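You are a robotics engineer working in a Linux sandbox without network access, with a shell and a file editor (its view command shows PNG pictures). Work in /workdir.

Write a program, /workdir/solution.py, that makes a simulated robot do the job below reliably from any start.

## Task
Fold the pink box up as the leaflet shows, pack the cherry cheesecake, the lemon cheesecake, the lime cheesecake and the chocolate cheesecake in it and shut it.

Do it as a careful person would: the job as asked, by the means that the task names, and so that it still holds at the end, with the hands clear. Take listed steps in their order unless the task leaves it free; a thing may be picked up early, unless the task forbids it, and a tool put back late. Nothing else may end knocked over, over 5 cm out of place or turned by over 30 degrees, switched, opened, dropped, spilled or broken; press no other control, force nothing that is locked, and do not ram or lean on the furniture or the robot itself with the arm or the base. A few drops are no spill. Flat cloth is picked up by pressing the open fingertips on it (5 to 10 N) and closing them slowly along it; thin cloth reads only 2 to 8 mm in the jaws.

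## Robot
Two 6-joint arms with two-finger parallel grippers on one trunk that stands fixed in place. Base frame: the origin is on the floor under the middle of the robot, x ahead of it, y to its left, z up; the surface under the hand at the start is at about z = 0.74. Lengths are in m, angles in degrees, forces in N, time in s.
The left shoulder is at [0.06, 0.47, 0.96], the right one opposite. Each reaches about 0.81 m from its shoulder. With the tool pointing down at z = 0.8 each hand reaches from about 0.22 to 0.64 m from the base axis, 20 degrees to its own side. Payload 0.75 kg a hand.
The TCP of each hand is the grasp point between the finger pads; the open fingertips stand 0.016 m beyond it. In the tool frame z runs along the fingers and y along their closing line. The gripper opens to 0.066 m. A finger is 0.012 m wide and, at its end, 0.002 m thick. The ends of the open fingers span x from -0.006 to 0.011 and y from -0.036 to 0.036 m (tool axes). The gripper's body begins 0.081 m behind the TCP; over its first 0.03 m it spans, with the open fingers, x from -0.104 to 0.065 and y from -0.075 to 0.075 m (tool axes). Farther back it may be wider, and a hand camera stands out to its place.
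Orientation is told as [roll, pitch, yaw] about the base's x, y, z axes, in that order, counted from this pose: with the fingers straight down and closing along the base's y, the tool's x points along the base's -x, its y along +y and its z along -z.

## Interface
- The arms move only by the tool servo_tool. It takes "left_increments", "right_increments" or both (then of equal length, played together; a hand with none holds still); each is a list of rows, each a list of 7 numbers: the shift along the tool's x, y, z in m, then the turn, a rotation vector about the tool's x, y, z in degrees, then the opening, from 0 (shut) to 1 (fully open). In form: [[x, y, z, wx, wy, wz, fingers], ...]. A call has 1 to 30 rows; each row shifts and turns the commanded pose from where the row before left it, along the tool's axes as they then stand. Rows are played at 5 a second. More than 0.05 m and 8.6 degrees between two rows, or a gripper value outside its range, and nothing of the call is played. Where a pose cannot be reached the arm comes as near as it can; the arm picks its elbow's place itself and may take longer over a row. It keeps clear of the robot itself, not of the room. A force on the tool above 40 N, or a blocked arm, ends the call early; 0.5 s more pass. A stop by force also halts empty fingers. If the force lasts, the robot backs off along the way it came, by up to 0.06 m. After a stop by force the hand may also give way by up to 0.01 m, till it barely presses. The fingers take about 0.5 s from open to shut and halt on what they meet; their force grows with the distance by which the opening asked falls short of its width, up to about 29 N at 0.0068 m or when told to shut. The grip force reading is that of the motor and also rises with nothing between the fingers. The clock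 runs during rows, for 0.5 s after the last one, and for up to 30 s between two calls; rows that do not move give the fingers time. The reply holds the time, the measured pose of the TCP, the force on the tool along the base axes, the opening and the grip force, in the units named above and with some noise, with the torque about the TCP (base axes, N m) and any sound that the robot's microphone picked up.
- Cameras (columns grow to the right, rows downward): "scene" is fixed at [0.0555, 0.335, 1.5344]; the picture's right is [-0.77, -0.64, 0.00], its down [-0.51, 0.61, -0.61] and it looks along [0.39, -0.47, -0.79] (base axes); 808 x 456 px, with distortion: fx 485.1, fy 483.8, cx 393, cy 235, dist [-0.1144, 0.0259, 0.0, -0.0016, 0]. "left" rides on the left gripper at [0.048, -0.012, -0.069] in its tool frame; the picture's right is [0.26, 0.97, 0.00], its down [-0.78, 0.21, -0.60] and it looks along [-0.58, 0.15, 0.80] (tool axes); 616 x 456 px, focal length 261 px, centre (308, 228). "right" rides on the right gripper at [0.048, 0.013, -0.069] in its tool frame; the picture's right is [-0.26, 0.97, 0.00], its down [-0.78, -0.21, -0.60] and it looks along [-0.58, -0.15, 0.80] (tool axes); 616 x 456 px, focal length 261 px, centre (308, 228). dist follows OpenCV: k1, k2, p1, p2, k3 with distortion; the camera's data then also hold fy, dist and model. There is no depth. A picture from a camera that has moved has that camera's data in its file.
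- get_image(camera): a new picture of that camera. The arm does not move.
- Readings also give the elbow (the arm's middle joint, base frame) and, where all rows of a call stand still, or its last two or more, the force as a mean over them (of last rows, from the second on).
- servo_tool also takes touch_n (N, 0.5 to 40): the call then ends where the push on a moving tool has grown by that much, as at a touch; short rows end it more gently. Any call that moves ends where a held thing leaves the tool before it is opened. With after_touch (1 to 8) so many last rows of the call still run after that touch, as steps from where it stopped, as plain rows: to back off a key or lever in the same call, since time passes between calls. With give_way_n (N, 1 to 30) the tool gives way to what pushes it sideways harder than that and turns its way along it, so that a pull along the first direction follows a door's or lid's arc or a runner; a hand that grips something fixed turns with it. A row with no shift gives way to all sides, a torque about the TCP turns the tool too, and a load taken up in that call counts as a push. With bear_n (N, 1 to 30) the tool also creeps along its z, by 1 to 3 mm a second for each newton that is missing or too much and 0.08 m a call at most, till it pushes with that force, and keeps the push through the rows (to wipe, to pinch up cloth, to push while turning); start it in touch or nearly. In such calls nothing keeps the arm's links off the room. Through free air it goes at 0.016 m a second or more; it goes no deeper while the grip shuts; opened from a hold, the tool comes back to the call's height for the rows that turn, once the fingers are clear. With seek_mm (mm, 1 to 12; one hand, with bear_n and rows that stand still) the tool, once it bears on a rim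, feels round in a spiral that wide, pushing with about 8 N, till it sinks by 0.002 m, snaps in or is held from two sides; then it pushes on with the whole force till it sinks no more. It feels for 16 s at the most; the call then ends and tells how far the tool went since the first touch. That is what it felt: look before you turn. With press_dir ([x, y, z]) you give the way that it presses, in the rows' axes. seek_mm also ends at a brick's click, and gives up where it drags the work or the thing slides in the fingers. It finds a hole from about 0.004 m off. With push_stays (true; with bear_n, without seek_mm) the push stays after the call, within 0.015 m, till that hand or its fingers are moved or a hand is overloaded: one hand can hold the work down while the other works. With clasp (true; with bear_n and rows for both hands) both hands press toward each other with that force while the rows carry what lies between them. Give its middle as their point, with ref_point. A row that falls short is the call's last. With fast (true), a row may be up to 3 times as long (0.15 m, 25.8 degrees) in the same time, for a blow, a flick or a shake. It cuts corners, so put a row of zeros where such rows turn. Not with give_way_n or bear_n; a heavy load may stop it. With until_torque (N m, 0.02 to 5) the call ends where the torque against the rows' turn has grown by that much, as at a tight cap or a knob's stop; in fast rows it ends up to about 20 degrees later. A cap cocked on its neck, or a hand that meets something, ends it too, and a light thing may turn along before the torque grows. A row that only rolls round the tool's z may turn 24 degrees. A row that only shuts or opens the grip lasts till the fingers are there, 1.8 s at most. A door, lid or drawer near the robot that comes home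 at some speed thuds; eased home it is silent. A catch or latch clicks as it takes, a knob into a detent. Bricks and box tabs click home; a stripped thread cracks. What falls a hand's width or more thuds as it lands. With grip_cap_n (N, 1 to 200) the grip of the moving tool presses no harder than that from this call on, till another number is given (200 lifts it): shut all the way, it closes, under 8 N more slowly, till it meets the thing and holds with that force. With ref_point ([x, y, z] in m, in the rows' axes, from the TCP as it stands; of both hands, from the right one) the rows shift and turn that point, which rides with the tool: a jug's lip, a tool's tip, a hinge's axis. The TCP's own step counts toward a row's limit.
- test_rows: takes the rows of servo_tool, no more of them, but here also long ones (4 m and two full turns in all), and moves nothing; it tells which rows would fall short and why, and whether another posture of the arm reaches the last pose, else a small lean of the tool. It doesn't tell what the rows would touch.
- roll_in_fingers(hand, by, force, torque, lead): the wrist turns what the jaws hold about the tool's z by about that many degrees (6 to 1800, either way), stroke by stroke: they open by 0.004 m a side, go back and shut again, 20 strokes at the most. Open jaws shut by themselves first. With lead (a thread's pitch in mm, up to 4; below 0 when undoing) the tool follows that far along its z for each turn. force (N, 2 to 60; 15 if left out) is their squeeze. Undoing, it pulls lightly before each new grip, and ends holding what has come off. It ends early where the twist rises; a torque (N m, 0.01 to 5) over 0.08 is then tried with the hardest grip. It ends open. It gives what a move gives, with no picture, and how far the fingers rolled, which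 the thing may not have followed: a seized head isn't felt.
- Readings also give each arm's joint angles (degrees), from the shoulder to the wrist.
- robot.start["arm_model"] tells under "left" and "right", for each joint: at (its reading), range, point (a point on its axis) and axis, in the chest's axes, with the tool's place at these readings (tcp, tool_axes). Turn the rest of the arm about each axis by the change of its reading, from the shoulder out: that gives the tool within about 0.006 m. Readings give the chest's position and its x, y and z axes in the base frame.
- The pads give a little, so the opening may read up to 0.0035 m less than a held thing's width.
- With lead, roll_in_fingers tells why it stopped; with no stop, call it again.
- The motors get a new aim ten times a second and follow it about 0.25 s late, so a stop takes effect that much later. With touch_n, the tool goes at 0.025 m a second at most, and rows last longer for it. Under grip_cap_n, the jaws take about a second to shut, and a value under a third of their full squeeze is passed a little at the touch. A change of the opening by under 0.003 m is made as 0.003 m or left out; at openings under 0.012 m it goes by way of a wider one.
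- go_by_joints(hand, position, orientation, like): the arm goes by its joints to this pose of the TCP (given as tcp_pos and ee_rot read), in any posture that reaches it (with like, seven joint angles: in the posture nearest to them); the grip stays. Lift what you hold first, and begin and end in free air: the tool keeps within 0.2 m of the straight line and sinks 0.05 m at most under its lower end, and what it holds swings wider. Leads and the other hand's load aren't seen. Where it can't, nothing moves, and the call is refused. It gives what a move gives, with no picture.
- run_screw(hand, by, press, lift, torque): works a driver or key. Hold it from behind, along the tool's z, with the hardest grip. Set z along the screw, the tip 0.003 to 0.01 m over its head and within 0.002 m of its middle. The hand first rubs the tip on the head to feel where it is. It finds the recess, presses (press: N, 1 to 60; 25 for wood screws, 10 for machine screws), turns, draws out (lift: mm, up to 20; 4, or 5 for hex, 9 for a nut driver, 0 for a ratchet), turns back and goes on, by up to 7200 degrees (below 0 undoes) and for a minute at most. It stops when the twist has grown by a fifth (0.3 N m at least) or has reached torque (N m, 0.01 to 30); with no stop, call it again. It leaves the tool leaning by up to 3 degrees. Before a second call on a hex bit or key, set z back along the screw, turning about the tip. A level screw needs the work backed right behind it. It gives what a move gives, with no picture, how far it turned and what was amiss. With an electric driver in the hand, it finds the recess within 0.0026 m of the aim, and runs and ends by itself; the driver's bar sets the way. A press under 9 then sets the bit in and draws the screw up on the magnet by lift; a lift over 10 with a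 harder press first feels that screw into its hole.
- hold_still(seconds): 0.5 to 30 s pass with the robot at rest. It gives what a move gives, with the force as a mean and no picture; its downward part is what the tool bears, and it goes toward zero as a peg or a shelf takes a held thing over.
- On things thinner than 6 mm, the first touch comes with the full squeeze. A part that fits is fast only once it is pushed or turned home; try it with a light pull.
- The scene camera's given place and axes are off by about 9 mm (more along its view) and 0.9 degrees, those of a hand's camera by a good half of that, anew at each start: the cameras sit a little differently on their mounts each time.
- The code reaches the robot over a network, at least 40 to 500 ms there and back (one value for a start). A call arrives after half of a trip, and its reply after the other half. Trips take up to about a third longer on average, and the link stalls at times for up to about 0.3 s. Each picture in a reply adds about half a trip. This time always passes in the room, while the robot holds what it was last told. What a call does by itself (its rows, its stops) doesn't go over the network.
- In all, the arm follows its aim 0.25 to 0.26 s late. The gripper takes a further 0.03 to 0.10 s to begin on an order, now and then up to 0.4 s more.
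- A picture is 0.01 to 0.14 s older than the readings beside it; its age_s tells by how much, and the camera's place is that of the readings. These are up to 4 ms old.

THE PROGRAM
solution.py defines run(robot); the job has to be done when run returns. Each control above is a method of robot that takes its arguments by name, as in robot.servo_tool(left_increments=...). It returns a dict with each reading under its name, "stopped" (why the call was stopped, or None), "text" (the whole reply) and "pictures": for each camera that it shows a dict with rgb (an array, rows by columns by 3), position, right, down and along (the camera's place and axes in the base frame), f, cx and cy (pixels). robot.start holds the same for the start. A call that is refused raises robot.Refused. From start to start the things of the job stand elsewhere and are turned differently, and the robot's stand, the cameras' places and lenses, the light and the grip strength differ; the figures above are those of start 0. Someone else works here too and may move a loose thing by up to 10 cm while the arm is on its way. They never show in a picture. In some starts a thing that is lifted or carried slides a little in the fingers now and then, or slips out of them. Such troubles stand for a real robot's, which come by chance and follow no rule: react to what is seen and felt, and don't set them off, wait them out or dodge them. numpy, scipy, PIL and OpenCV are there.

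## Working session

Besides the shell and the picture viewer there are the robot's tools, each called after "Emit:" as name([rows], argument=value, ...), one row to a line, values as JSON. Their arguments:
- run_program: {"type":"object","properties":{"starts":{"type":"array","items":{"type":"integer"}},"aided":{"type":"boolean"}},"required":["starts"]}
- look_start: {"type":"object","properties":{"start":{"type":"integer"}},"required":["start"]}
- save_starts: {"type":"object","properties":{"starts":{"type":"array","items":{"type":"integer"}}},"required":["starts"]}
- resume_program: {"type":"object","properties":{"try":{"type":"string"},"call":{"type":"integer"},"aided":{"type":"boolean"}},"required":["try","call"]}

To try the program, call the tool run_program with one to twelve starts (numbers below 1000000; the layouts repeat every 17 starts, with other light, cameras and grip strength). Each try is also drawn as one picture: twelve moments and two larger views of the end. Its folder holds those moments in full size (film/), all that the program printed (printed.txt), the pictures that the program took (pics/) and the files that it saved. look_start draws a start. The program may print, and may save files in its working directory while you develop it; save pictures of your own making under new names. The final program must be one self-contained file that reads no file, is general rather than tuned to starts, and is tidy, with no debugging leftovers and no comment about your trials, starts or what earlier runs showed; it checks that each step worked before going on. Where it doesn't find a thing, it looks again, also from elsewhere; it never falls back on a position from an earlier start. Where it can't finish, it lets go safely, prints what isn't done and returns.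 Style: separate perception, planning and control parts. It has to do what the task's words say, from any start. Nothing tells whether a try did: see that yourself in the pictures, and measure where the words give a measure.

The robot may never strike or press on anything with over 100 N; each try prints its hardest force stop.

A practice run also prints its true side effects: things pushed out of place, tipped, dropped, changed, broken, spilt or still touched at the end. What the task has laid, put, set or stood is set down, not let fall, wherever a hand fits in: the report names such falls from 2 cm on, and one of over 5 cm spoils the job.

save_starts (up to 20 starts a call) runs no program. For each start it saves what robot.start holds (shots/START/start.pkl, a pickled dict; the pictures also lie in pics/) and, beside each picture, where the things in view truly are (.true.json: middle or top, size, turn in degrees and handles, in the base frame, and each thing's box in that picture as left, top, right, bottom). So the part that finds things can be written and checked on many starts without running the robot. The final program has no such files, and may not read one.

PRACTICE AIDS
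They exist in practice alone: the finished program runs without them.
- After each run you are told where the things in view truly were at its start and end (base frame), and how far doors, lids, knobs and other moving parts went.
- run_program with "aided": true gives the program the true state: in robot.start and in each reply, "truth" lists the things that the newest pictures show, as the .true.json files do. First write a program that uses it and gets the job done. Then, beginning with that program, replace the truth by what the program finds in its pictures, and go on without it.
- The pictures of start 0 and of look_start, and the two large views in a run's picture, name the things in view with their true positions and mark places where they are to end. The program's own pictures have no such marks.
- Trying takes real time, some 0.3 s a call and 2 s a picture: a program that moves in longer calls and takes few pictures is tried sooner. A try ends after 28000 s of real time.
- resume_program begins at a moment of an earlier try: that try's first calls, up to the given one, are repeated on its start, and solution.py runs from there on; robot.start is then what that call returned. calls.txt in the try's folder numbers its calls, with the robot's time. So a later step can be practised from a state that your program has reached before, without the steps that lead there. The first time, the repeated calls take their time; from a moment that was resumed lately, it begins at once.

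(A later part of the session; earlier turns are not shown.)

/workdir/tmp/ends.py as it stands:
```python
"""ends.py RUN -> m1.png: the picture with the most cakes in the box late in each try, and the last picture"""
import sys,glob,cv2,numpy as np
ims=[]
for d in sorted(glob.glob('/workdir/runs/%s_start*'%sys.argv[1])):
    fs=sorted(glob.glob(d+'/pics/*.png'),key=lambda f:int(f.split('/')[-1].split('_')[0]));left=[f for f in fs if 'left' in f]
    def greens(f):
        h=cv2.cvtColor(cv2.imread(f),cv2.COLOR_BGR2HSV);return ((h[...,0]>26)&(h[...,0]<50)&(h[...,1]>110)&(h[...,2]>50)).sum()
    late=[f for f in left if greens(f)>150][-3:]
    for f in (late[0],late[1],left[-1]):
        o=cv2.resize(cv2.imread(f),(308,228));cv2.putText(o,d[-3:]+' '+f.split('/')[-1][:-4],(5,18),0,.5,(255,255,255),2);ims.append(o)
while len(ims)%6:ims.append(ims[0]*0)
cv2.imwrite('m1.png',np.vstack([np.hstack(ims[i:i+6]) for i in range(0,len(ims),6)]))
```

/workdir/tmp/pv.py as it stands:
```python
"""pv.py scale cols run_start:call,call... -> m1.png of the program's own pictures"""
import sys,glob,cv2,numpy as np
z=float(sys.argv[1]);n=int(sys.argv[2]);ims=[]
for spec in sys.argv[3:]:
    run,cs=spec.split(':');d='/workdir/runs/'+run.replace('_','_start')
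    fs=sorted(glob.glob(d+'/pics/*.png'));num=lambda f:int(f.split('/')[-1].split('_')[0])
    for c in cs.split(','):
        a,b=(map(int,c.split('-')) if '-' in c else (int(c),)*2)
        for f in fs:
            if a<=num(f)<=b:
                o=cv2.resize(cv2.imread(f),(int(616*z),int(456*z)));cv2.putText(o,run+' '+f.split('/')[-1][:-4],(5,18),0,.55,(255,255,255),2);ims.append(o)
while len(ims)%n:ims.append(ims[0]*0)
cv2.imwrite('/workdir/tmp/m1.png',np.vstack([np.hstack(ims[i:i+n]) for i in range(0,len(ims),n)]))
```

Emit:
run_program(starts=[613,614,616,618,620,621,622,623,625,627])

```text
start 613: the program ran to its end; ended at 1092 s after 450 calls; force stops 0; side effects: none; picture: runs/090_start613/film.png
truly, at the start (base frame, m): pink box middle [0.435, -0.234, 0.741], turned 168.0 degrees; cherry cheesecake middle [0.36, 0.087, 0.762], turned -92.0 degrees; pink box inside top [0.435, -0.236, 0.743], turned 168.0 degrees; lemon cheesecake middle [0.44, 0.085, 0.762], turned -42.0 degrees; lime cheesecake middle [0.52, 0.082, 0.762], turned 8.0 degrees; chocolate cheesecake middle [0.6, 0.079, 0.762], turned 58.0 degrees; pink box right side middle [0.331, -0.212, 0.741], turned to -0.0 degrees (shut 90.0, open 0.0); pink box right front ear middle [0.353, -0.11, 0.741], turned to -0.0 degrees (shut 90.0, open 0.0); pink box front wall middle [0.456, -0.132, 0.741], turned to -0.0 degrees (shut 90.0, open 0.0); pink box right back ear middle [0.31, -0.313, 0.741], turned to 0.0 degrees (shut 90.0, open 0.0); pink box wall top middle [0.462, -0.105, 0.741], turned to -0.0 degrees (shut 90.0, open 0.0); pink box back wall middle [0.414, -0.336, 0.741], turned to -0.0 degrees (shut 90.0, open 0.0); pink box inner wall middle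 [0.467, -0.078, 0.741], turned to 0.0 degrees (shut 90.0, open 0.0); pink box left side middle [0.539, -0.256, 0.741], turned to -0.0 degrees (shut 90.0, open 0.0); pink box left front ear middle [0.56, -0.153, 0.741], turned to -0.0 degrees (shut 90.0, open 0.0); pink box left back ear middle [0.518, -0.357, 0.741], turned to 0.0 degrees (shut 90.0, open 0.0)
truly, at the end (base frame, m): cake board middle [0.48, 0.084, 0.745], turned -92.0 degrees; pink box wall top middle [0.326, -0.019, 0.791], turned to 86.4 degrees (shut 90.0, open 0.0); pink box front wall middle [0.326, -0.016, 0.766], turned to 89.5 degrees (shut 90.0, open 0.0); pink box lid flap middle [0.327, -0.027, 0.773], turned to 86.4 degrees (shut 90.0, open 0.0); pink box inner wall middle [0.327, -0.023, 0.767], turned to 94.0 degrees (shut 90.0, open 0.0); pink box back wall middle [0.335, -0.175, 0.766], turned to 87.4 degrees (shut 90.0, open 0.0); pink box lid middle [0.331, -0.102, 0.792], turned to 91.8 degrees (shut 90.0, open 0.0); pink box left side middle [0.412, -0.091, 0.766], turned to 89.7 degrees (shut 90.0, open 0.0); pink box right lid wing middle [0.254, -0.103, 0.773], turned to 91.4 degrees (shut 90.0, open 0.0); pink box right side middle [0.249, -0.1, 0.766], turned to 89.7 degrees (shut 90.0, open 0.0); box leaflet middle [0.757, -0.297, 0.873], turned -96.0 degrees; cheesecloth middle [0.747, 0.145, 0.761], its own corners [[0.721, 0.132, 0.742], [0.703, 0.24, 0.765], [0.767, 0.168, 0.806], [0.818, 0.024, 0.741]], 23% lying open
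truly, parts that move: pink box right side turns from 90 (shut) to 0 (open) degrees: -0 at the start, -0 to 139.5 on the way, 89.7 at the end; pink box right front ear turns from 90 (shut) to 0 (open) degrees: -0 at the start, -10.3 to 149 on the way, 89.6 at the end; pink box front wall turns from 90 (shut) to 0 (open) degrees: -0 at the start, -2.8 to 90.6 on the way, 89.5 at the end; pink box right back ear turns from 90 (shut) to 0 (open) degrees: 0 at the start, -10.3 to 153.3 on the way, 89.4 at the end; pink box wall top turns from 90 (shut) to 0 (open) degrees: -0 at the start, -0.3 to 86.4 on the way, 86.4 at the end; pink box back wall turns from 90 (shut) to 0 (open) degrees: -0 at the start, -1.6 to 90.4 on the way, 87.4 at the end; pink box inner wall turns from 90 (shut) to 0 (open) degrees: 0 at the start, 0 to 136.4 on the way, 94 at the end; pink box left side turns from 90 (shut) to 0 (open) degrees: -0 at the start, -0 to 138.8 on the way, 89.7 at the end
The box is folded, packed and shut.

start 614: the program ran to its end; ended at 1337 s after 512 calls; force stops 0; side effects: none; picture: runs/090_start614/film.png
truly, at the start (base frame, m): pink box middle [0.412, -0.209, 0.741], turned 155.0 degrees; cherry cheesecake middle [0.296, 0.044, 0.762], turned -84.0 degrees; pink box inside top [0.412, -0.21, 0.743], turned 155.0 degrees; lemon cheesecake middle [0.375, 0.053, 0.762], turned -34.0 degrees; lime cheesecake middle [0.455, 0.061, 0.762], turned 16.0 degrees; chocolate cheesecake middle [0.534, 0.07, 0.762], turned 66.0 degrees; pink box right side middle [0.316, -0.163, 0.741], turned to -0.0 degrees (shut 90.0, open 0.0); pink box front wall middle [0.457, -0.115, 0.741], turned to -0.0 degrees (shut 90.0, open 0.0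); pink box right front ear middle [0.361, -0.068, 0.741], turned to -0.0 degrees (shut 90.0, open 0.0); pink box wall top middle [0.469, -0.09, 0.741], turned to -0.0 degrees (shut 90.0, open 0.0); pink box back wall middle [0.368, -0.302, 0.741], turned to -0.0 degrees (shut 90.0, open 0.0); pink box right back ear middle [0.273, -0.257, 0.741], turned to 0.0 degrees (shut 90.0, open 0.0); pink box inner wall middle [0.48, -0.065, 0.741], turned to 0.0 degrees (shut 90.0, open 0.0); pink box left side middle [0.509, -0.254, 0.741], turned to -0.0 degrees (shut 90.0, open 0.0); pink box left front ear middle [0.553, -0.159, 0.741], turned to -0.0 degrees (shut 90.0, open 0.0); pink box left back ear middle [0.464, -0.347, 0.741], turned to 0.0 degrees (shut 90.0, open 0.0)
truly, at the end (base frame, m): cake board middle [0.415, 0.057, 0.745], turned -84.0 degrees; pink box wall top middle [0.303, -0.033, 0.791], turned to 87.2 degrees (shut 90.0, open 0.0); pink box front wall middle [0.303, -0.029, 0.766], turned to 89.5 degrees (shut 90.0, open 0.0); pink box inner wall middle [0.304, -0.036, 0.767], turned to 93.3 degrees (shut 90.0, open 0.0); pink box lid flap middle [0.304, -0.04, 0.772], turned to 86.2 degrees (shut 90.0, open 0.0); pink box back wall middle [0.31, -0.189, 0.766], turned to 87.4 degrees (shut 90.0, open 0.0); pink box lid middle [0.307, -0.116, 0.791], turned to 92.0 degrees (shut 90.0, open 0.0); pink box left side middle [0.388, -0.105, 0.766], turned to 89.2 degrees (shut 90.0, open 0.0); pink box right lid wing middle [0.231, -0.116, 0.772], turned to 92.8 degrees (shut 90.0, open 0.0); pink box right side middle [0.225, -0.112, 0.766], turned to 89.2 degrees (shut 90.0, open 0.0); cheesecloth middle [0.697, 0.095, 0.761], its own corners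 [[0.671, 0.082, 0.742], [0.653, 0.19, 0.765], [0.716, 0.119, 0.806], [0.768, -0.026, 0.741]], 23% lying open; box leaflet middle [0.775, -0.284, 0.873], turned -83.0 degrees
truly, parts that move: pink box right side turns from 90 (shut) to 0 (open) degrees: -0 at the start, -0 to 136.6 on the way, 89.2 at the end; pink box front wall turns from 90 (shut) to 0 (open) degrees: -0 at the start, -1.3 to 90.7 on the way, 89.5 at the end; pink box right front ear turns from 90 (shut) to 0 (open) degrees: -0 at the start, -4.3 to 150.7 on the way, 89.6 at the end; pink box wall top turns from 90 (shut) to 0 (open) degrees: -0 at the start, -0.3 to 87.2 on the way, 87.2 at the end; pink box back wall turns from 90 (shut) to 0 (open) degrees: -0 at the start, -2.5 to 90.5 on the way, 87.4 at the end; pink box right back ear turns from 90 (shut) to 0 (open) degrees: 0 at the start, -4.3 to 153.6 on the way, 89.4 at the end; pink box inner wall turns from 90 (shut) to 0 (open) degrees: 0 at the start, 0 to 120.5 on the way, 93.3 at the end; pink box left side turns from 90 (shut) to 0 (open) degrees: -0 at the start, -0 to 140.1 on the way, 89.2 at the end
pack the chocolate cheesecake: the cake is not where it was seen
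The box is folded, packed and shut.

start 616: the program ran to its end; ended at 883 s after 314 calls; force stops 0; side effects: none; picture: runs/090_start616/film.png
truly, at the start (base frame, m): pink box middle [0.416, -0.178, 0.741], turned -168.0 degrees; cherry cheesecake middle [0.618, 0.057, 0.762], turned 82.0 degrees; pink box inside top [0.417, -0.18, 0.743], turned -168.0 degrees; lemon cheesecake middle [0.539, 0.068, 0.762], turned 132.0 degrees; lime cheesecake middle [0.459, 0.08, 0.762], turned -178.0 degrees; chocolate cheesecake middle [0.38, 0.091, 0.762], turned -128.0 degrees; pink box right front ear middle [0.291, -0.097, 0.741], turned to -0.0 degrees (shut 90.0, open 0.0); pink box right side middle [0.312, -0.2, 0.741], turned to -0.0 degrees (shut 90.0, open 0.0); pink box front wall middle [0.395, -0.077, 0.741], turned to -0.0 degrees (shut 90.0, open 0.0); pink box wall top middle [0.389, -0.049, 0.741], turned to -0.0 degrees (shut 90.0, open 0.0); pink box inner wall middle [0.383, -0.022, 0.741], turned to 0.0 degrees (shut 90.0, open 0.0); pink box right back ear middle [0.334, -0.301, 0.741], turned to 0.0 degrees (shut 90.0, open 0.0); pink box back wall middle [0.438, -0.28, 0.741], turned to -0.0 degrees (shut 90.0, open 0.0); cake board middle [0.499, 0.074, 0.745], turned 82.0 degrees; pink box left front ear middle [0.498, -0.053, 0.741], turned to -0.0 degrees (shut 90.0, open 0.0); pink box left side middle [0.52, -0.156, 0.741], turned to -0.0 degrees (shut 90.0, open 0.0)
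truly, at the end (base frame, m): pink box middle [0.38, -0.194, 0.741], turned -176.0 degrees; cherry cheesecake middle [0.618, 0.057, 0.762], turned 82.0 degrees; pink box inside top [0.38, -0.196, 0.743], turned -176.0 degrees; lemon cheesecake middle [0.539, 0.068, 0.762], turned 132.0 degrees; lime cheesecake middle [0.459, 0.08, 0.762], turned -178.0 degrees; chocolate cheesecake middle [0.38, 0.091, 0.762], turned -128.0 degrees; pink box left back ear middle [0.473, -0.291, 0.766], turned to -1.2 degrees (shut 90.0, open 0.0); cake board middle [0.499, 0.074, 0.745], turned 82.0 degrees; pink box back wall middle [0.388, -0.298, 0.741], turned to -0.0 degrees (shut 90.0, open 0.0); pink box right back ear middle [0.292, -0.304, 0.761], turned to 0.1 degrees (shut 90.0, open 0.0); pink box lid middle [0.395, -0.396, 0.741], turned to 0.0 degrees (shut 90.0, open 0.0); pink box left lid wing middle [0.49, -0.392, 0.742], turned to 0.2 degrees (shut 90.0, open 0.0); pink box left side middle [0.465, -0.188, 0.766], turned to 81.0 degrees (shut 90.0, open 0.0); pink box right lid wing middle [0.299, -0.406, 0.742], turned to 0.1 degrees (shut 90.0, open 0.0); pink box inner wall middle [0.368, -0.036, 0.742], turned to -0.0 degrees (shut 90.0, open 0.0); pink box right side middle [0.284, -0.201, 0.761], turned to 54.0 degrees (shut 90.0, open 0.0)
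truly, parts that move: pink box right front ear turns from 90 (shut) to 0 (open) degrees: -0 at the start, -0 to 0.3 on the way, 0.1 at the end; pink box right side turns from 90 (shut) to 0 (open) degrees: -0 at the start, -0 to 102.1 on the way, 54 at the end; pink box front wall turns from 90 (shut) to 0 (open) degrees: -0 at the start, -0 to 0.4 on the way, 0.1 at the end; pink box wall top turns from 90 (shut) to 0 (open) degrees: -0 at the start, -0.1 to -0 on the way, -0.1 at the end; pink box inner wall turns from 90 (shut) to 0 (open) degrees: 0 at the start, 0 to 0 on the way, -0 at the end; pink box right back ear turns from 90 (shut) to 0 (open) degrees: 0 at the start, 0 to 0.2 on the way, 0.1 at the end; pink box back wall turns from 90 (shut) to 0 (open) degrees: -0 at the start, -0.5 to 0.3 on the way, -0 at the end; pink box left front ear turns from 90 (shut) to 0 (open) degrees: -0 at the start, -4.7 to -0 on the way, -1.2 at the end
raise the two sides: the finger missed the card's edge
raise the two sides: the finger missed the card's edge
raise the two sides: the finger missed the card's edge
raise the two sides: the finger missed the card's edge
raise the two sides: the box has moved
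raise the two sides: the finger missed the card's edge
raise the two sides: the finger missed the card's edge
raise the two sides: the finger missed the card's edge
Not done: raise the two sides; fold the four ears; raise the front wall; roll the inner wall over the ears; raise the back wall; fold the wings and the flap; pack the cherry cheesecake; pack the lemon cheesecake; pack the lime cheesecake; pack the chocolate cheesecake; shut the box

start 618: the program ran to its end; ended at 1223 s after 474 calls; force stops 0; side effects: none; picture: runs/090_start618/film.png
truly, at the start (base frame, m): pink box middle [0.414, -0.237, 0.741], turned 155.0 degrees; cherry cheesecake middle [0.317, 0.056, 0.762], turned -78.0 degrees; pink box inside top [0.413, -0.238, 0.743], turned 155.0 degrees; lemon cheesecake middle [0.395, 0.073, 0.762], turned -28.0 degrees; lime cheesecake middle [0.473, 0.09, 0.762], turned 22.0 degrees; chocolate cheesecake middle [0.551, 0.107, 0.762], turned 72.0 degrees; cake board middle [0.434, 0.082, 0.745], turned -78.0 degrees; pink box right side middle [0.318, -0.192, 0.741], turned to -0.0 degrees (shut 90.0, open 0.0); pink box right front ear middle [0.362, -0.097, 0.741], turned to -0.0 degrees (shut 90.0, open 0.0); pink box front wall middle [0.457, -0.142, 0.741], turned to -0.0 degrees (shut 90.0, open 0.0); pink box right back ear middle [0.275, -0.286, 0.741], turned to 0.0 degrees (shut 90.0, open 0.0); pink box back wall middle [0.37, -0.331, 0.741], turned to -0.0 degrees (shut 90.0, open 0.0); pink box wall top middle [0.469, -0.117, 0.741], turned to -0.0 degrees (shut 90.0, open 0.0); pink box inner wall middle [0.481, -0.092, 0.741], turned to 0.0 degrees (shut 90.0, open 0.0); pink box left side middle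 [0.51, -0.281, 0.741], turned to -0.0 degrees (shut 90.0, open 0.0); pink box left front ear middle [0.554, -0.186, 0.741], turned to -0.0 degrees (shut 90.0, open 0.0)
truly, at the end (base frame, m): cake board middle [0.434, 0.082, 0.745], turned -78.0 degrees; pink box wall top middle [0.319, -0.017, 0.791], turned to 87.1 degrees (shut 90.0, open 0.0); pink box front wall middle [0.319, -0.014, 0.766], turned to 89.5 degrees (shut 90.0, open 0.0); pink box inner wall middle [0.319, -0.021, 0.767], turned to 93.4 degrees (shut 90.0, open 0.0); pink box lid flap middle [0.319, -0.025, 0.772], turned to 86.2 degrees (shut 90.0, open 0.0); pink box back wall middle [0.328, -0.173, 0.766], turned to 87.4 degrees (shut 90.0, open 0.0); pink box lid middle [0.324, -0.1, 0.791], turned to 92.1 degrees (shut 90.0, open 0.0); pink box left side middle [0.405, -0.089, 0.766], turned to 89.5 degrees (shut 90.0, open 0.0); pink box right lid wing middle [0.248, -0.102, 0.772], turned to 92.7 degrees (shut 90.0, open 0.0); pink box right side middle [0.242, -0.098, 0.766], turned to 89.4 degrees (shut 90.0, open 0.0); box leaflet middle [0.714, -0.302, 0.873], turned -94.0 degrees; cheesecloth middle [0.697, 0.145, 0.761], its own corners [[0.671, 0.132, 0.742], [0.653, 0.24, 0.765], [0.717, 0.168, 0.806], [0.768, 0.024, 0.741]], 23% lying open
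truly, parts that move: pink box right side turns from 90 (shut) to 0 (open) degrees: -0 at the start, -0 to 138 on the way, 89.4 at the end; pink box right front ear turns from 90 (shut) to 0 (open) degrees: -0 at the start, -7.1 to 150.6 on the way, 89.6 at the end; pink box front wall turns from 90 (shut) to 0 (open) degrees: -0 at the start, -0.6 to 90.6 on the way, 89.5 at the end; pink box right back ear turns from 90 (shut) to 0 (open) degrees: 0 at the start, -7.1 to 154 on the way, 89.4 at the end; pink box back wall turns from 90 (shut) to 0 (open) degrees: -0 at the start, -2.7 to 90.5 on the way, 87.4 at the end; pink box wall top turns from 90 (shut) to 0 (open) degrees: -0 at the start, -0.4 to 87.2 on the way, 87.1 at the end; pink box inner wall turns from 90 (shut) to 0 (open) degrees: 0 at the start, -0.1 to 134.9 on the way, 93.4 at the end; pink box left side turns from 90 (shut) to 0 (open) degrees: -0 at the start, -0 to 139.5 on the way, 89.5 at the end
pack the lemon cheesecake: the cake is not where it was seen
The box is folded, packed and shut.

start 620: the program ran to its end; ended at 1349 s after 483 calls; force stops 0; side effects: none; picture: runs/090_start620/film.png
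truly, at the start (base frame, m): pink box middle [0.498, -0.206, 0.741], turned -166.0 degrees; cherry cheesecake middle [0.324, 0.104, 0.762], turned -92.0 degrees; pink box inside top [0.498, -0.207, 0.743], turned -166.0 degrees; lemon cheesecake middle [0.404, 0.1, 0.762], turned -42.0 degrees; lime cheesecake middle [0.484, 0.097, 0.762], turned 8.0 degrees; chocolate cheesecake middle [0.564, 0.093, 0.762], turned 58.0 degrees; cake board middle [0.444, 0.098, 0.745], turned -92.0 degrees; pink box right front ear middle [0.37, -0.129, 0.741], turned to -0.0 degrees (shut 90.0, open 0.0); pink box right side middle [0.395, -0.231, 0.741], turned to -0.0 degrees (shut 90.0, open 0.0); pink box inner wall middle [0.46, -0.051, 0.741], turned to 0.0 degrees (shut 90.0, open 0.0); pink box front wall middle [0.473, -0.105, 0.741], turned to -0.0 degrees (shut 90.0, open 0.0); pink box wall top middle [0.466, -0.078, 0.741], turned to -0.0 degrees (shut 90.0, open 0.0); pink box right back ear middle [0.419, -0.331, 0.741], turned to 0.0 degrees (shut 90.0, open 0.0); pink box back wall middle [0.522, -0.306, 0.741], turned to -0.0 degrees (shut 90.0, open 0.0); pink box left front ear middle [0.576, -0.078, 0.741], turned to -0.0 degrees (shut 90.0, open 0.0); pink box left side middle [0.601, -0.18, 0.741], turned to -0.0 degrees (shut 90.0, open 0.0)
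truly, at the end (base frame, m): cake board middle [0.444, 0.098, 0.745], turned -92.0 degrees; pink box wall top middle [0.32, -0.017, 0.791], turned to 87.1 degrees (shut 90.0, open 0.0); pink box front wall middle [0.32, -0.013, 0.766], turned to 89.5 degrees (shut 90.0, open 0.0); pink box lid flap middle [0.321, -0.024, 0.773], turned to 86.5 degrees (shut 90.0, open 0.0); pink box inner wall middle [0.32, -0.02, 0.767], turned to 93.4 degrees (shut 90.0, open 0.0); pink box back wall middle [0.331, -0.173, 0.766], turned to 87.4 degrees (shut 90.0, open 0.0); pink box lid middle [0.326, -0.1, 0.792], turned to 91.8 degrees (shut 90.0, open 0.0); pink box left side middle [0.407, -0.087, 0.766], turned to 89.1 degrees (shut 90.0, open 0.0); pink box right lid wing middle [0.25, -0.102, 0.773], turned to 92.4 degrees (shut 90.0, open 0.0); pink box right side middle [0.244, -0.098, 0.766], turned to 89.1 degrees (shut 90.0, open 0.0); cheesecloth middle [0.747, 0.145, 0.761], its own corners [[0.721, 0.132, 0.742], [0.703, 0.24, 0.765], [0.767, 0.168, 0.806], [0.818, 0.024, 0.741]], 23% lying open; box leaflet middle [0.785, -0.21, 0.873], turned -83.0 degrees
truly, parts that move: pink box right front ear turns from 90 (shut) to 0 (open) degrees: -0 at the start, -9 to 150.3 on the way, 89.6 at the end; pink box right side turns from 90 (shut) to 0 (open) degrees: -0 at the start, -0 to 138.9 on the way, 89.1 at the end; pink box inner wall turns from 90 (shut) to 0 (open) degrees: 0 at the start, 0 to 121.6 on the way, 93.4 at the end; pink box front wall turns from 90 (shut) to 0 (open) degrees: -0 at the start, -1.8 to 90.6 on the way, 89.5 at the end; pink box wall top turns from 90 (shut) to 0 (open) degrees: -0 at the start, -0.3 to 87.2 on the way, 87.1 at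 the end; pink box right back ear turns from 90 (shut) to 0 (open) degrees: 0 at the start, -9 to 154.6 on the way, 89.4 at the end; pink box back wall turns from 90 (shut) to 0 (open) degrees: -0 at the start, -2.1 to 90.5 on the way, 87.4 at the end; pink box left front ear turns from 90 (shut) to 0 (open) degrees: -0 at the start, -6.5 to 147.3 on the way, 89.6 at the end
The box is folded, packed and shut.

start 621: the program ran to its end; ended at 1260 s after 500 calls; force stops 0; side effects: none; picture: runs/090_start621/film.png
truly, at the start (base frame, m): pink box middle [0.382, -0.115, 0.741], turned 165.0 degrees; cherry cheesecake middle [0.353, 0.173, 0.762], turned -108.0 degrees; pink box inside top [0.381, -0.117, 0.743], turned 165.0 degrees; lemon cheesecake middle [0.429, 0.148, 0.762], turned -58.0 degrees; lime cheesecake middle [0.505, 0.123, 0.762], turned -8.0 degrees; chocolate cheesecake middle [0.581, 0.098, 0.762], turned 42.0 degrees; pink box back wall middle [0.356, -0.216, 0.741], turned to -0.0 degrees (shut 90.0, open 0.0); pink box left back ear middle [0.458, -0.242, 0.741], turned to 0.0 degrees (shut 90.0, open 0.0); pink box left side middle [0.485, -0.142, 0.741], turned to -0.0 degrees (shut 90.0, open 0.0); pink box right back ear middle [0.253, -0.188, 0.741], turned to 0.0 degrees (shut 90.0, open 0.0); pink box right side middle [0.279, -0.088, 0.741], turned to -0.0 degrees (shut 90.0, open 0.0); cake board middle [0.467, 0.136, 0.745], turned -108.0 degrees; pink box lid middle [0.331, -0.311, 0.741], turned to 0.0 degrees (shut 90.0, open 0.0); pink box front wall middle [0.408, -0.015, 0.741], turned to -0.0 degrees (shut 90.0, open 0.0); pink box left lid wing middle [0.423, -0.338, 0.741], turned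 to 0.0 degrees (shut 90.0, open 0.0); pink box right lid wing middle [0.237, -0.29, 0.741], turned to 0.0 degrees (shut 90.0, open 0.0)
truly, at the end (base frame, m): pink box middle [0.322, -0.098, 0.741], turned -177.0 degrees; cake board middle [0.467, 0.135, 0.745], turned -108.0 degrees; pink box wall top middle [0.317, -0.022, 0.791], turned to 86.3 degrees (shut 90.0, open 0.0); pink box front wall middle [0.317, -0.018, 0.766], turned to 89.5 degrees (shut 90.0, open 0.0); pink box inner wall middle [0.317, -0.025, 0.767], turned to 94.2 degrees (shut 90.0, open 0.0); pink box lid flap middle [0.318, -0.029, 0.772], turned to 86.2 degrees (shut 90.0, open 0.0); pink box back wall middle [0.326, -0.178, 0.766], turned to 87.4 degrees (shut 90.0, open 0.0); pink box lid middle [0.322, -0.105, 0.791], turned to 92.0 degrees (shut 90.0, open 0.0); pink box left side middle [0.403, -0.093, 0.766], turned to 89.2 degrees (shut 90.0, open 0.0); pink box right lid wing middle [0.246, -0.106, 0.772], turned to 91.9 degrees (shut 90.0, open 0.0); pink box right side middle [0.24, -0.102, 0.766], turned to 89.2 degrees (shut 90.0, open 0.0); box leaflet middle [0.74, -0.263, 0.873], turned -98.0 degrees; cheesecloth middle [0.747, 0.195, 0.761], its own corners [[0.721, 0.182, 0.742], [0.703, 0.29, 0.765], [0.767, 0.218, 0.806], [0.818, 0.074, 0.741]], 23% lying open
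truly, parts that move: pink box back wall turns from 90 (shut) to 0 (open) degrees: -0 at the start, -2.4 to 90.5 on the way, 87.4 at the end; pink box left back ear turns from 90 (shut) to 0 (open) degrees: 0 at the start, -8.2 to 152.7 on the way, 89.4 at the end; pink box left side turns from 90 (shut) to 0 (open) degrees: -0 at the start, -0 to 138.5 on the way, 89.2 at the end; pink box right back ear turns from 90 (shut) to 0 (open) degrees: 0 at the start, -20.9 to 153.4 on the way, 89.4 at the end; pink box right side turns from 90 (shut) to 0 (open) degrees: -0 at the start, -0 to 143.6 on the way, 89.2 at the end; pink box lid turns from 90 (shut) to 0 (open) degrees: 0 at the start, -1.3 to 92.1 on the way, 92 at the end; pink box front wall turns from 90 (shut) to 0 (open) degrees: -0 at the start, -2.4 to 90.5 on the way, 89.5 at the end; pink box left lid wing turns from 90 (shut) to 0 (open) degrees: 0 at the start, 0 to 156.9 on the way, 93 at the end
The box is folded, packed and shut.

start 622: the program ran to its end; ended at 1562 s after 598 calls; force stops 0; side effects: none; picture: runs/090_start622/film.png
truly, at the start (base frame, m): pink box middle [0.397, -0.239, 0.741], turned 168.0 degrees; cherry cheesecake middle [0.517, 0.116, 0.762], turned 114.0 degrees; pink box inside top [0.397, -0.241, 0.743], turned 168.0 degrees; lemon cheesecake middle [0.443, 0.084, 0.762], turned 164.0 degrees; lime cheesecake middle [0.37, 0.051, 0.762], turned -146.0 degrees; chocolate cheesecake middle [0.297, 0.019, 0.762], turned -96.0 degrees; cake board middle [0.407, 0.068, 0.745], turned 114.0 degrees; pink box front wall middle [0.419, -0.138, 0.741], turned to -0.0 degrees (shut 90.0, open 0.0); pink box right side middle [0.293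, -0.217, 0.741], turned to -0.0 degrees (shut 90.0, open 0.0); pink box wall top middle [0.425, -0.11, 0.741], turned to -0.0 degrees (shut 90.0, open 0.0); pink box right front ear middle [0.315, -0.114, 0.741], turned to -0.0 degrees (shut 90.0, open 0.0); pink box inner wall middle [0.43, -0.083, 0.741], turned to 0.0 degrees (shut 90.0, open 0.0); pink box left side middle [0.501, -0.261, 0.741], turned to -0.0 degrees (shut 90.0, open 0.0); pink box back wall middle [0.375, -0.341, 0.741], turned to -0.0 degrees (shut 90.0, open 0.0); pink box left front ear middle [0.523, -0.159, 0.741], turned to -0.0 degrees (shut 90.0, open 0.0); pink box right back ear middle [0.272, -0.318, 0.741], turned to 0.0 degrees (shut 90.0, open 0.0)
truly, at the end (base frame, m): pink box middle [0.296, -0.129, 0.741], turned -177.0 degrees; cake board middle [0.407, 0.068, 0.745], turned 114.0 degrees; pink box back wall middle [0.301, -0.209, 0.766], turned to 87.4 degrees (shut 90.0, open 0.0); pink box wall top middle [0.292, -0.053, 0.791], turned to 88.6 degrees (shut 90.0, open 0.0); pink box left front ear middle [0.345, -0.05, 0.766], turned to 89.6 degrees (shut 90.0, open 0.0); pink box front wall middle [0.292, -0.05, 0.766], turned to 89.5 degrees (shut 90.0, open 0.0); pink box inner wall middle [0.292, -0.056, 0.766], turned to 91.7 degrees (shut 90.0, open 0.0); pink box lid flap middle [0.293, -0.061, 0.772], turned to 86.5 degrees (shut 90.0, open 0.0); pink box lid middle [0.297, -0.136, 0.791], turned to 91.9 degrees (shut 90.0, open 0.0); pink box left lid wing middle [0.373, -0.128, 0.773], turned to 92.4 degrees (shut 90.0, open 0.0); pink box left side middle [0.378, -0.124, 0.766], turned to 89.2 degrees (shut 90.0, open 0.0); box leaflet middle [0.707, -0.361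, 0.873], turned -81.0 degrees; pink box right side middle [0.215, -0.134, 0.766], turned to 89.1 degrees (shut 90.0, open 0.0); cheesecloth middle [0.697, 0.095, 0.761], its own corners [[0.671, 0.082, 0.742], [0.653, 0.19, 0.765], [0.717, 0.118, 0.806], [0.768, -0.026, 0.741]], 23% lying open
truly, parts that move: pink box front wall turns from 90 (shut) to 0 (open) degrees: -0 at the start, -2.5 to 90.6 on the way, 89.5 at the end; pink box right side turns from 90 (shut) to 0 (open) degrees: -0 at the start, -0 to 137.9 on the way, 89.1 at the end; pink box wall top turns from 90 (shut) to 0 (open) degrees: -0 at the start, -0.3 to 97.5 on the way, 88.6 at the end; pink box right front ear turns from 90 (shut) to 0 (open) degrees: -0 at the start, -7 to 151 on the way, 89.6 at the end; pink box inner wall turns from 90 (shut) to 0 (open) degrees: 0 at the start, -0.2 to 109 on the way, 91.7 at the end; pink box left side turns from 90 (shut) to 0 (open) degrees: -0 at the start, -0 to 139.1 on the way, 89.2 at the end; pink box back wall turns from 90 (shut) to 0 (open) degrees: -0 at the start, -2.1 to 90.5 on the way, 87.4 at the end; pink box left front ear turns from 90 (shut) to 0 (open) degrees: -0 at the start, -9.5 to 146.7 on the way, 89.6 at the end
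The box is folded, packed and shut.

start 623: the program ran to its end; ended at 1294 s after 539 calls; force stops 1, the hardest at 40 N; side effects: none; picture: runs/090_start623/film.png
truly, at the start (base frame, m): pink box middle [0.373, -0.142, 0.741], turned -179.0 degrees; cherry cheesecake middle [0.301, 0.18, 0.762], turned -97.0 degrees; pink box inside top [0.373, -0.144, 0.743], turned -179.0 degrees; lemon cheesecake middle [0.381, 0.171, 0.762], turned -47.0 degrees; lime cheesecake middle [0.46, 0.161, 0.762], turned 3.0 degrees; chocolate cheesecake middle [0.539, 0.152, 0.762], turned 53.0 degrees; pink box right side middle [0.267, -0.145, 0.741], turned to -0.0 degrees (shut 90.0, open 0.0); pink box front wall middle [0.37, -0.039, 0.741], turned to -0.0 degrees (shut 90.0, open 0.0); pink box right front ear middle [0.264, -0.04, 0.741], turned to -0.0 degrees (shut 90.0, open 0.0); pink box wall top middle [0.37, -0.011, 0.741], turned to -0.0 degrees (shut 90.0, open 0.0); pink box inner wall middle [0.369, 0.017, 0.741], turned to 0.0 degrees (shut 90.0, open 0.0); pink box back wall middle [0.376, -0.246, 0.741], turned to -0.0 degrees (shut 90.0, open 0.0); pink box left side middle [0.479, -0.14, 0.741], turned to -0.0 degrees (shut 90.0, open 0.0); pink box right back ear middle [0.27, -0.248, 0.741], turned to 0.0 degrees (shut 90.0, open 0.0); pink box left front ear middle [0.476, -0.035, 0.741], turned to -0.0 degrees (shut 90.0, open 0.0); cake board middle [0.42, 0.166, 0.745], turned -97.0 degrees
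truly, at the end (base frame, m): cake board middle [0.42, 0.166, 0.745], turned -97.0 degrees; pink box wall top middle [0.321, -0.016, 0.791], turned to 87.0 degrees (shut 90.0, open 0.0); pink box front wall middle [0.321, -0.013, 0.766], turned to 89.5 degrees (shut 90.0, open 0.0); pink box inner wall middle [0.321, -0.019, 0.767], turned to 93.5 degrees (shut 90.0, open 0.0); pink box lid flap middle [0.321, -0.024, 0.771], turned to 85.9 degrees (shut 90.0, open 0.0); pink box back wall middle [0.329, -0.172, 0.766], turned to 87.4 degrees (shut 90.0, open 0.0); pink box lid middle [0.325, -0.099, 0.791], turned to 92.4 degrees (shut 90.0, open 0.0); pink box left side middle [0.406, -0.088, 0.766], turned to 89.4 degrees (shut 90.0, open 0.0); pink box right lid wing middle [0.249, -0.1, 0.772], turned to 92.7 degrees (shut 90.0, open 0.0); pink box right side middle [0.243, -0.096, 0.766], turned to 89.4 degrees (shut 90.0, open 0.0); cheesecloth middle [0.697, 0.195, 0.761], its own corners [[0.671, 0.182, 0.742], [0.653, 0.29, 0.765], [0.717, 0.218, 0.806], [0.768, 0.074, 0.741]], 23% lying open; box leaflet middle [0.712, -0.181, 0.873], turned -82.0 degrees
truly, parts that move: pink box right side turns from 90 (shut) to 0 (open) degrees: -0 at the start, -0 to 138.9 on the way, 89.4 at the end; pink box front wall turns from 90 (shut) to 0 (open) degrees: -0 at the start, -0.7 to 90.6 on the way, 89.5 at the end; pink box right front ear turns from 90 (shut) to 0 (open) degrees: -0 at the start, -9 to 151.3 on the way, 89.6 at the end; pink box wall top turns from 90 (shut) to 0 (open) degrees: -0 at the start, -0.3 to 87 on the way, 87 at the end; pink box inner wall turns from 90 (shut) to 0 (open) degrees: 0 at the start, -0.2 to 135.8 on the way, 93.5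 at the end; pink box back wall turns from 90 (shut) to 0 (open) degrees: -0 at the start, -2.2 to 90.5 on the way, 87.4 at the end; pink box left side turns from 90 (shut) to 0 (open) degrees: -0 at the start, -0 to 139.4 on the way, 89.4 at the end; pink box right back ear turns from 90 (shut) to 0 (open) degrees: 0 at the start, -9 to 154.6 on the way, 89.4 at the end
raise the two sides: stopped in row 6 (right hand): the force on the tool passed its limit at 40 N (the readings are from after the stop); the commanded pose is now the measured one
The box is folded, packed and shut.

start 625: the program ran to its end; ended at 1295 s after 468 calls; force stops 0; side effects: none; picture: runs/090_start625/film.png
truly, at the start (base frame, m): pink box middle [0.401, -0.135, 0.741], turned 169.0 degrees; cherry cheesecake middle [0.565, 0.162, 0.762], turned 85.0 degrees; pink box inside top [0.401, -0.137, 0.743], turned 169.0 degrees; lemon cheesecake middle [0.485, 0.169, 0.762], turned 135.0 degrees; lime cheesecake middle [0.406, 0.177, 0.762], turned -175.0 degrees; chocolate cheesecake middle [0.326, 0.184, 0.762], turned -125.0 degrees; pink box right side middle [0.297, -0.114, 0.741], turned to -0.0 degrees (shut 90.0, open 0.0); pink box right front ear middle [0.317, -0.011, 0.741], turned to -0.0 degrees (shut 90.0, open 0.0); pink box front wall middle [0.421, -0.033, 0.741], turned to -0.0 degrees (shut 90.0, open 0.0); pink box right back ear middle [0.277, -0.216, 0.741], turned to 0.0 degrees (shut 90.0, open 0.0); pink box wall top middle [0.427, -0.006, 0.741], turned to -0.0 degrees (shut 90.0, open 0.0); pink box inner wall middle [0.432, 0.021, 0.741], turned to 0.0 degrees (shut 90.0, open 0.0); pink box back wall middle [0.381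, -0.237, 0.741], turned to -0.0 degrees (shut 90.0, open 0.0); pink box left side middle [0.505, -0.155, 0.741], turned to -0.0 degrees (shut 90.0, open 0.0); pink box left front ear middle [0.525, -0.052, 0.741], turned to -0.0 degrees (shut 90.0, open 0.0); pink box right lid wing middle [0.267, -0.318, 0.741], turned to 0.0 degrees (shut 90.0, open 0.0)
truly, at the end (base frame, m): cake board middle [0.445, 0.173, 0.745], turned 85.0 degrees; pink box wall top middle [0.323, -0.02, 0.791], turned to 87.7 degrees (shut 90.0, open 0.0); pink box front wall middle [0.323, -0.017, 0.766], turned to 89.5 degrees (shut 90.0, open 0.0); pink box inner wall middle [0.323, -0.023, 0.767], turned to 92.8 degrees (shut 90.0, open 0.0); pink box lid flap middle [0.323, -0.028, 0.771], turned to 85.9 degrees (shut 90.0, open 0.0); pink box back wall middle [0.331, -0.176, 0.766], turned to 87.4 degrees (shut 90.0, open 0.0); pink box lid middle [0.327, -0.103, 0.791], turned to 92.4 degrees (shut 90.0, open 0.0); pink box left side middle [0.409, -0.092, 0.766], turned to 89.2 degrees (shut 90.0, open 0.0); box leaflet middle [0.677, -0.237, 0.873], turned -96.0 degrees; pink box right lid wing middle [0.251, -0.104, 0.772], turned to 92.5 degrees (shut 90.0, open 0.0); pink box right side middle [0.245, -0.1, 0.766], turned to 89.2 degrees (shut 90.0, open 0.0); cheesecloth middle [0.697, 0.195, 0.761], its own corners [[0.671, 0.182, 0.742], [0.653, 0.29, 0.765], [0.717, 0.218, 0.806], [0.768, 0.074, 0.741]], 23% lying open
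truly, parts that move: pink box right side turns from 90 (shut) to 0 (open) degrees: -0 at the start, -0 to 139.7 on the way, 89.2 at the end; pink box right front ear turns from 90 (shut) to 0 (open) degrees: -0 at the start, -10.6 to 151.4 on the way, 89.6 at the end; pink box front wall turns from 90 (shut) to 0 (open) degrees: -0 at the start, -0.9 to 90.6 on the way, 89.5 at the end; pink box right back ear turns from 90 (shut) to 0 (open) degrees: 0 at the start, -10.6 to 154.6 on the way, 89.4 at the end; pink box wall top turns from 90 (shut) to 0 (open) degrees: -0 at the start, -0.3 to 87.9 on the way, 87.7 at the end; pink box inner wall turns from 90 (shut) to 0 (open) degrees: 0 at the start, 0 to 133.6 on the way, 92.8 at the end; pink box back wall turns from 90 (shut) to 0 (open) degrees: -0 at the start, -2 to 90.5 on the way, 87.4 at the end; pink box left side turns from 90 (shut) to 0 (open) degrees: -0 at the start, -0 to 139.3 on the way, 89.2 at the end
pack the lemon cheesecake: the cake is not where it was seen
The box is folded, packed and shut.

start 627: the program ran to its end; ended at 1247 s after 507 calls; force stops 0; side effects: none; picture: runs/090_start627/film.png
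truly, at the start (base frame, m): pink box middle [0.42, -0.208, 0.741], turned -155.0 degrees; cherry cheesecake middle [0.296, 0.058, 0.762], turned -85.0 degrees; pink box inside top [0.421, -0.21, 0.743], turned -155.0 degrees; lemon cheesecake middle [0.376, 0.065, 0.762], turned -35.0 degrees; lime cheesecake middle [0.456, 0.071, 0.762], turned 15.0 degrees; chocolate cheesecake middle [0.536, 0.078, 0.762], turned 65.0 degrees; cake board middle [0.416, 0.068, 0.745], turned -85.0 degrees; pink box inner wall middle [0.353, -0.064, 0.741], turned to 0.0 degrees (shut 90.0, open 0.0); pink box wall top middle [0.365, -0.089, 0.741], turned to -0.0 degrees (shut 90.0, open 0.0); pink box right front ear middle [0.28, -0.158, 0.741], turned to -0.0 degrees (shut 90.0, open 0.0); pink box front wall middle [0.376, -0.114, 0.741], turned to -0.0 degrees (shut 90.0, open 0.0); pink box left front ear middle [0.472, -0.068, 0.741], turned to -0.0 degrees (shut 90.0, open 0.0); pink box right side middle [0.324, -0.253, 0.741], turned to -0.0 degrees (shut 90.0, open 0.0); pink box right back ear middle [0.368, -0.346, 0.741], turned to 0.0 degrees (shut 90.0, open 0.0); pink box left side middle [0.516, -0.163, 0.741], turned to -0.0 degrees (shut 90.0, open 0.0); pink box back wall middle [0.464, -0.302, 0.741], turned to -0.0 degrees (shut 90.0, open 0.0)
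truly, at the end (base frame, m): cake board middle [0.416, 0.068, 0.745], turned -85.0 degrees; pink box wall top middle [0.322, -0.017, 0.791], turned to 86.9 degrees (shut 90.0, open 0.0); pink box front wall middle [0.322, -0.014, 0.766], turned to 89.5 degrees (shut 90.0, open 0.0); pink box inner wall middle [0.322, -0.021, 0.767], turned to 93.6 degrees (shut 90.0, open 0.0); pink box lid flap middle [0.323, -0.025, 0.771], turned to 85.9 degrees (shut 90.0, open 0.0); pink box back wall middle [0.332, -0.173, 0.766], turned to 87.4 degrees (shut 90.0, open 0.0); pink box lid middle [0.327, -0.1, 0.791], turned to 92.3 degrees (shut 90.0, open 0.0); pink box left side middle [0.408, -0.088, 0.766], turned to 89.2 degrees (shut 90.0, open 0.0); pink box right lid wing middle [0.251, -0.102, 0.772], turned to 92.9 degrees (shut 90.0, open 0.0); pink box right side middle [0.245, -0.098, 0.766], turned to 89.2 degrees (shut 90.0, open 0.0); cheesecloth middle [0.697, 0.195, 0.761], its own corners [[0.671, 0.182, 0.742], [0.653, 0.29, 0.765], [0.716, 0.219, 0.806], [0.768, 0.074, 0.741]], 23% lying open; box leaflet middle [0.734, -0.156, 0.873], turned -91.0 degrees
truly, parts that move: pink box inner wall turns from 90 (shut) to 0 (open) degrees: 0 at the start, 0 to 132.8 on the way, 93.6 at the end; pink box wall top turns from 90 (shut) to 0 (open) degrees: -0 at the start, -0.4 to 87 on the way, 86.9 at the end; pink box right front ear turns from 90 (shut) to 0 (open) degrees: -0 at the start, -4.7 to 151.3 on the way, 89.6 at the end; pink box front wall turns from 90 (shut) to 0 (open) degrees: -0 at the start, -1.6 to 90.5 on the way, 89.5 at the end; pink box left front ear turns from 90 (shut) to 0 (open) degrees: -0 at the start, -3.8 to 149.3 on the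 way, 89.6 at the end; pink box right side turns from 90 (shut) to 0 (open) degrees: -0 at the start, -0 to 136.8 on the way, 89.2 at the end; pink box right back ear turns from 90 (shut) to 0 (open) degrees: 0 at the start, -4.6 to 155.1 on the way, 89.4 at the end; pink box left side turns from 90 (shut) to 0 (open) degrees: -0 at the start, -0 to 136.3 on the way, 89.2 at the end
The box is folded, packed and shut.
```

```bash
cd /workdir/tmp; ls ../runs/090_start616/pics | tr '\n' ' '; python3 pv.py 0.5 6 090_616:0-140
```

```text
000_left.json 000_left.png 000_right.json 000_right.png 000_scene.json 000_scene.png 003_scene.json 003_scene.png 004_right.json 004_right.png 007_right.json 007_right.png 011_right.json 011_right.png 012_left.json 012_left.png 013_scene.json 013_scene.png 015_left.json 015_left.png 018_left.json 018_left.png 022_right.json 022_right.png 037_right.json 037_right.png 041_right.json 041_right.png 042_left.json 042_left.png 043_scene.json 043_scene.png 047_right.json 047_right.png 063_right.json 063_right.png 067_right.json 067_right.png 068_left.json 068_left.png 069_scene.json 069_scene.png 073_right.json 073_right.png 088_right.json 088_right.png 092_right.json 092_right.png 093_left.json 093_left.png 094_scene.json 094_scene.png 098_right.json 098_right.png 112_right.json 112_right.png 116_right.json 116_right.png 117_left.json 117_left.png 118_scene.json 118_scene.png 121_right.json 121_right.png 132_right.json 132_right.png 135_right.json 135_right.png 136_left.json 136_left.png 137_scene.json 137_scene.png 141_right.json 141_right.png 154_right.json 154_right.png 158_right.json 158_right.png 159_left.json 159_left.png 160_scene.json 160_scene.png 164_right.json 164_right.png 176_right.json 176_right.png 179_right.json 179_right.png 183_right.json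 183_right.png 187_right.json 187_right.png 188_left.json 188_left.png 189_scene.json 189_scene.png 192_right.json 192_right.png 199_right.json 199_right.png 203_right.json 203_right.png 204_left.json 204_left.png 205_scene.json 205_scene.png 208_right.json 208_right.png 218_right.json 218_right.png 220_right.json 220_right.png 231_right.json 231_right.png 234_right.json 234_right.png 241_right.json 241_right.png 243_right.json 243_right.png 255_right.json 255_right.png 257_right.json 257_right.png 267_right.json 267_right.png 270_right.json 270_right.png 279_right.json 279_right.png 281_right.json 281_right.png 293_right.json 293_right.png 295_right.json 295_right.png 306_right.json 306_right.png 308_right.json 308_right.png 320_right.json 320_right.png 322_right.json 322_right.png 333_right.json 333_right.png 335_right.json 335_right.png 344_right.json 344_right.png 346_right.json 346_right.png 
```

View /workdir/tmp/m1.png

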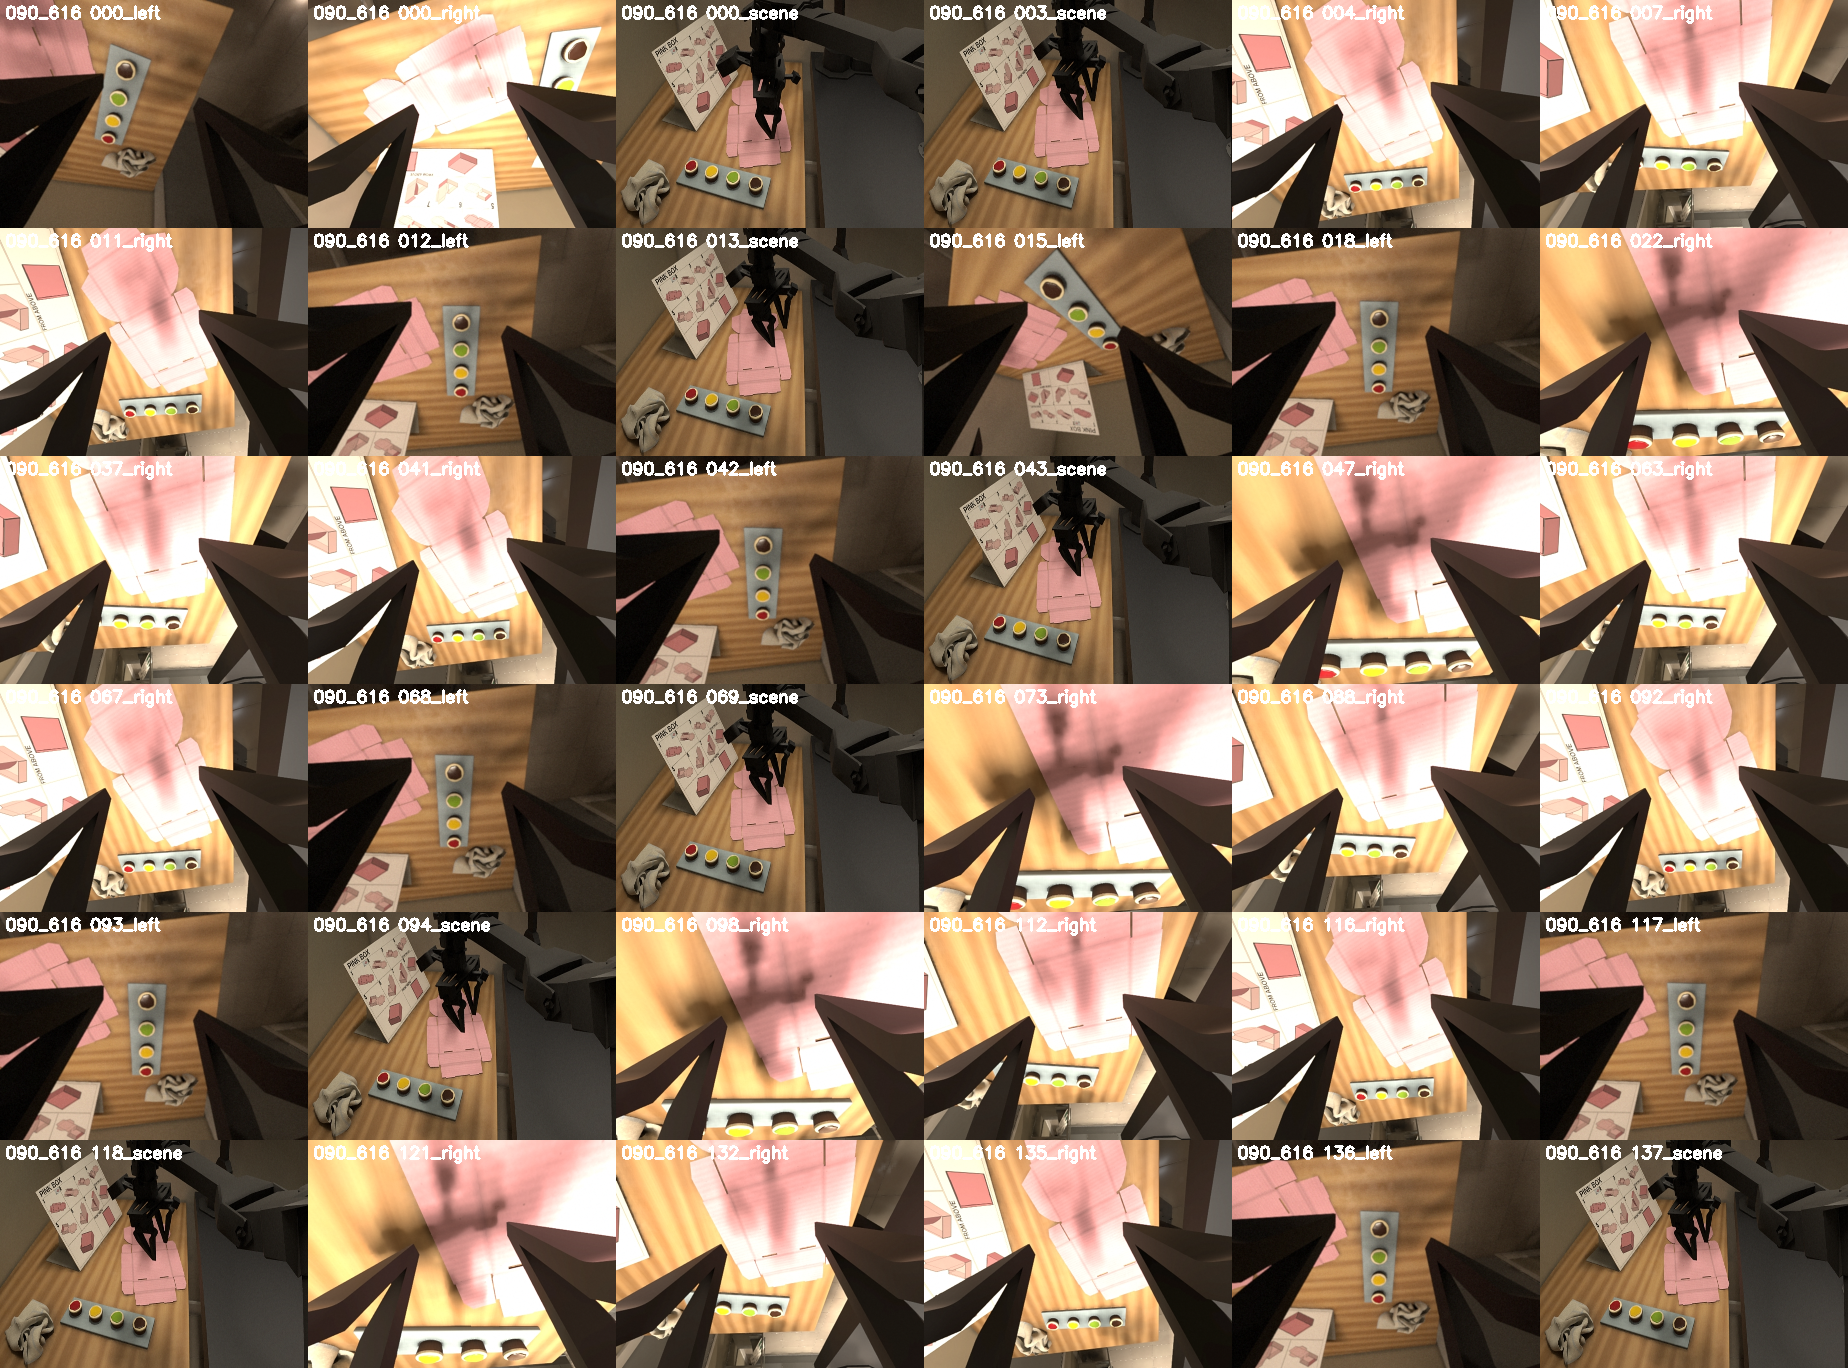

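```bash
cd /workdir/tmp; sed -i 's/    for f in (late\[0\],late\[1\],left\[-1\]):/    for f in (late[-2],late[-1],left[-1]) if len(late)>1 else ():/' ends.py; python3 ends.py 090; cd ..; cmp solution.py runs/090_start627/solution.py && cmp solution.py runs/089_start510/solution.py && echo "solution.py is the tested file"
```

```text
solution.py is the tested file
```

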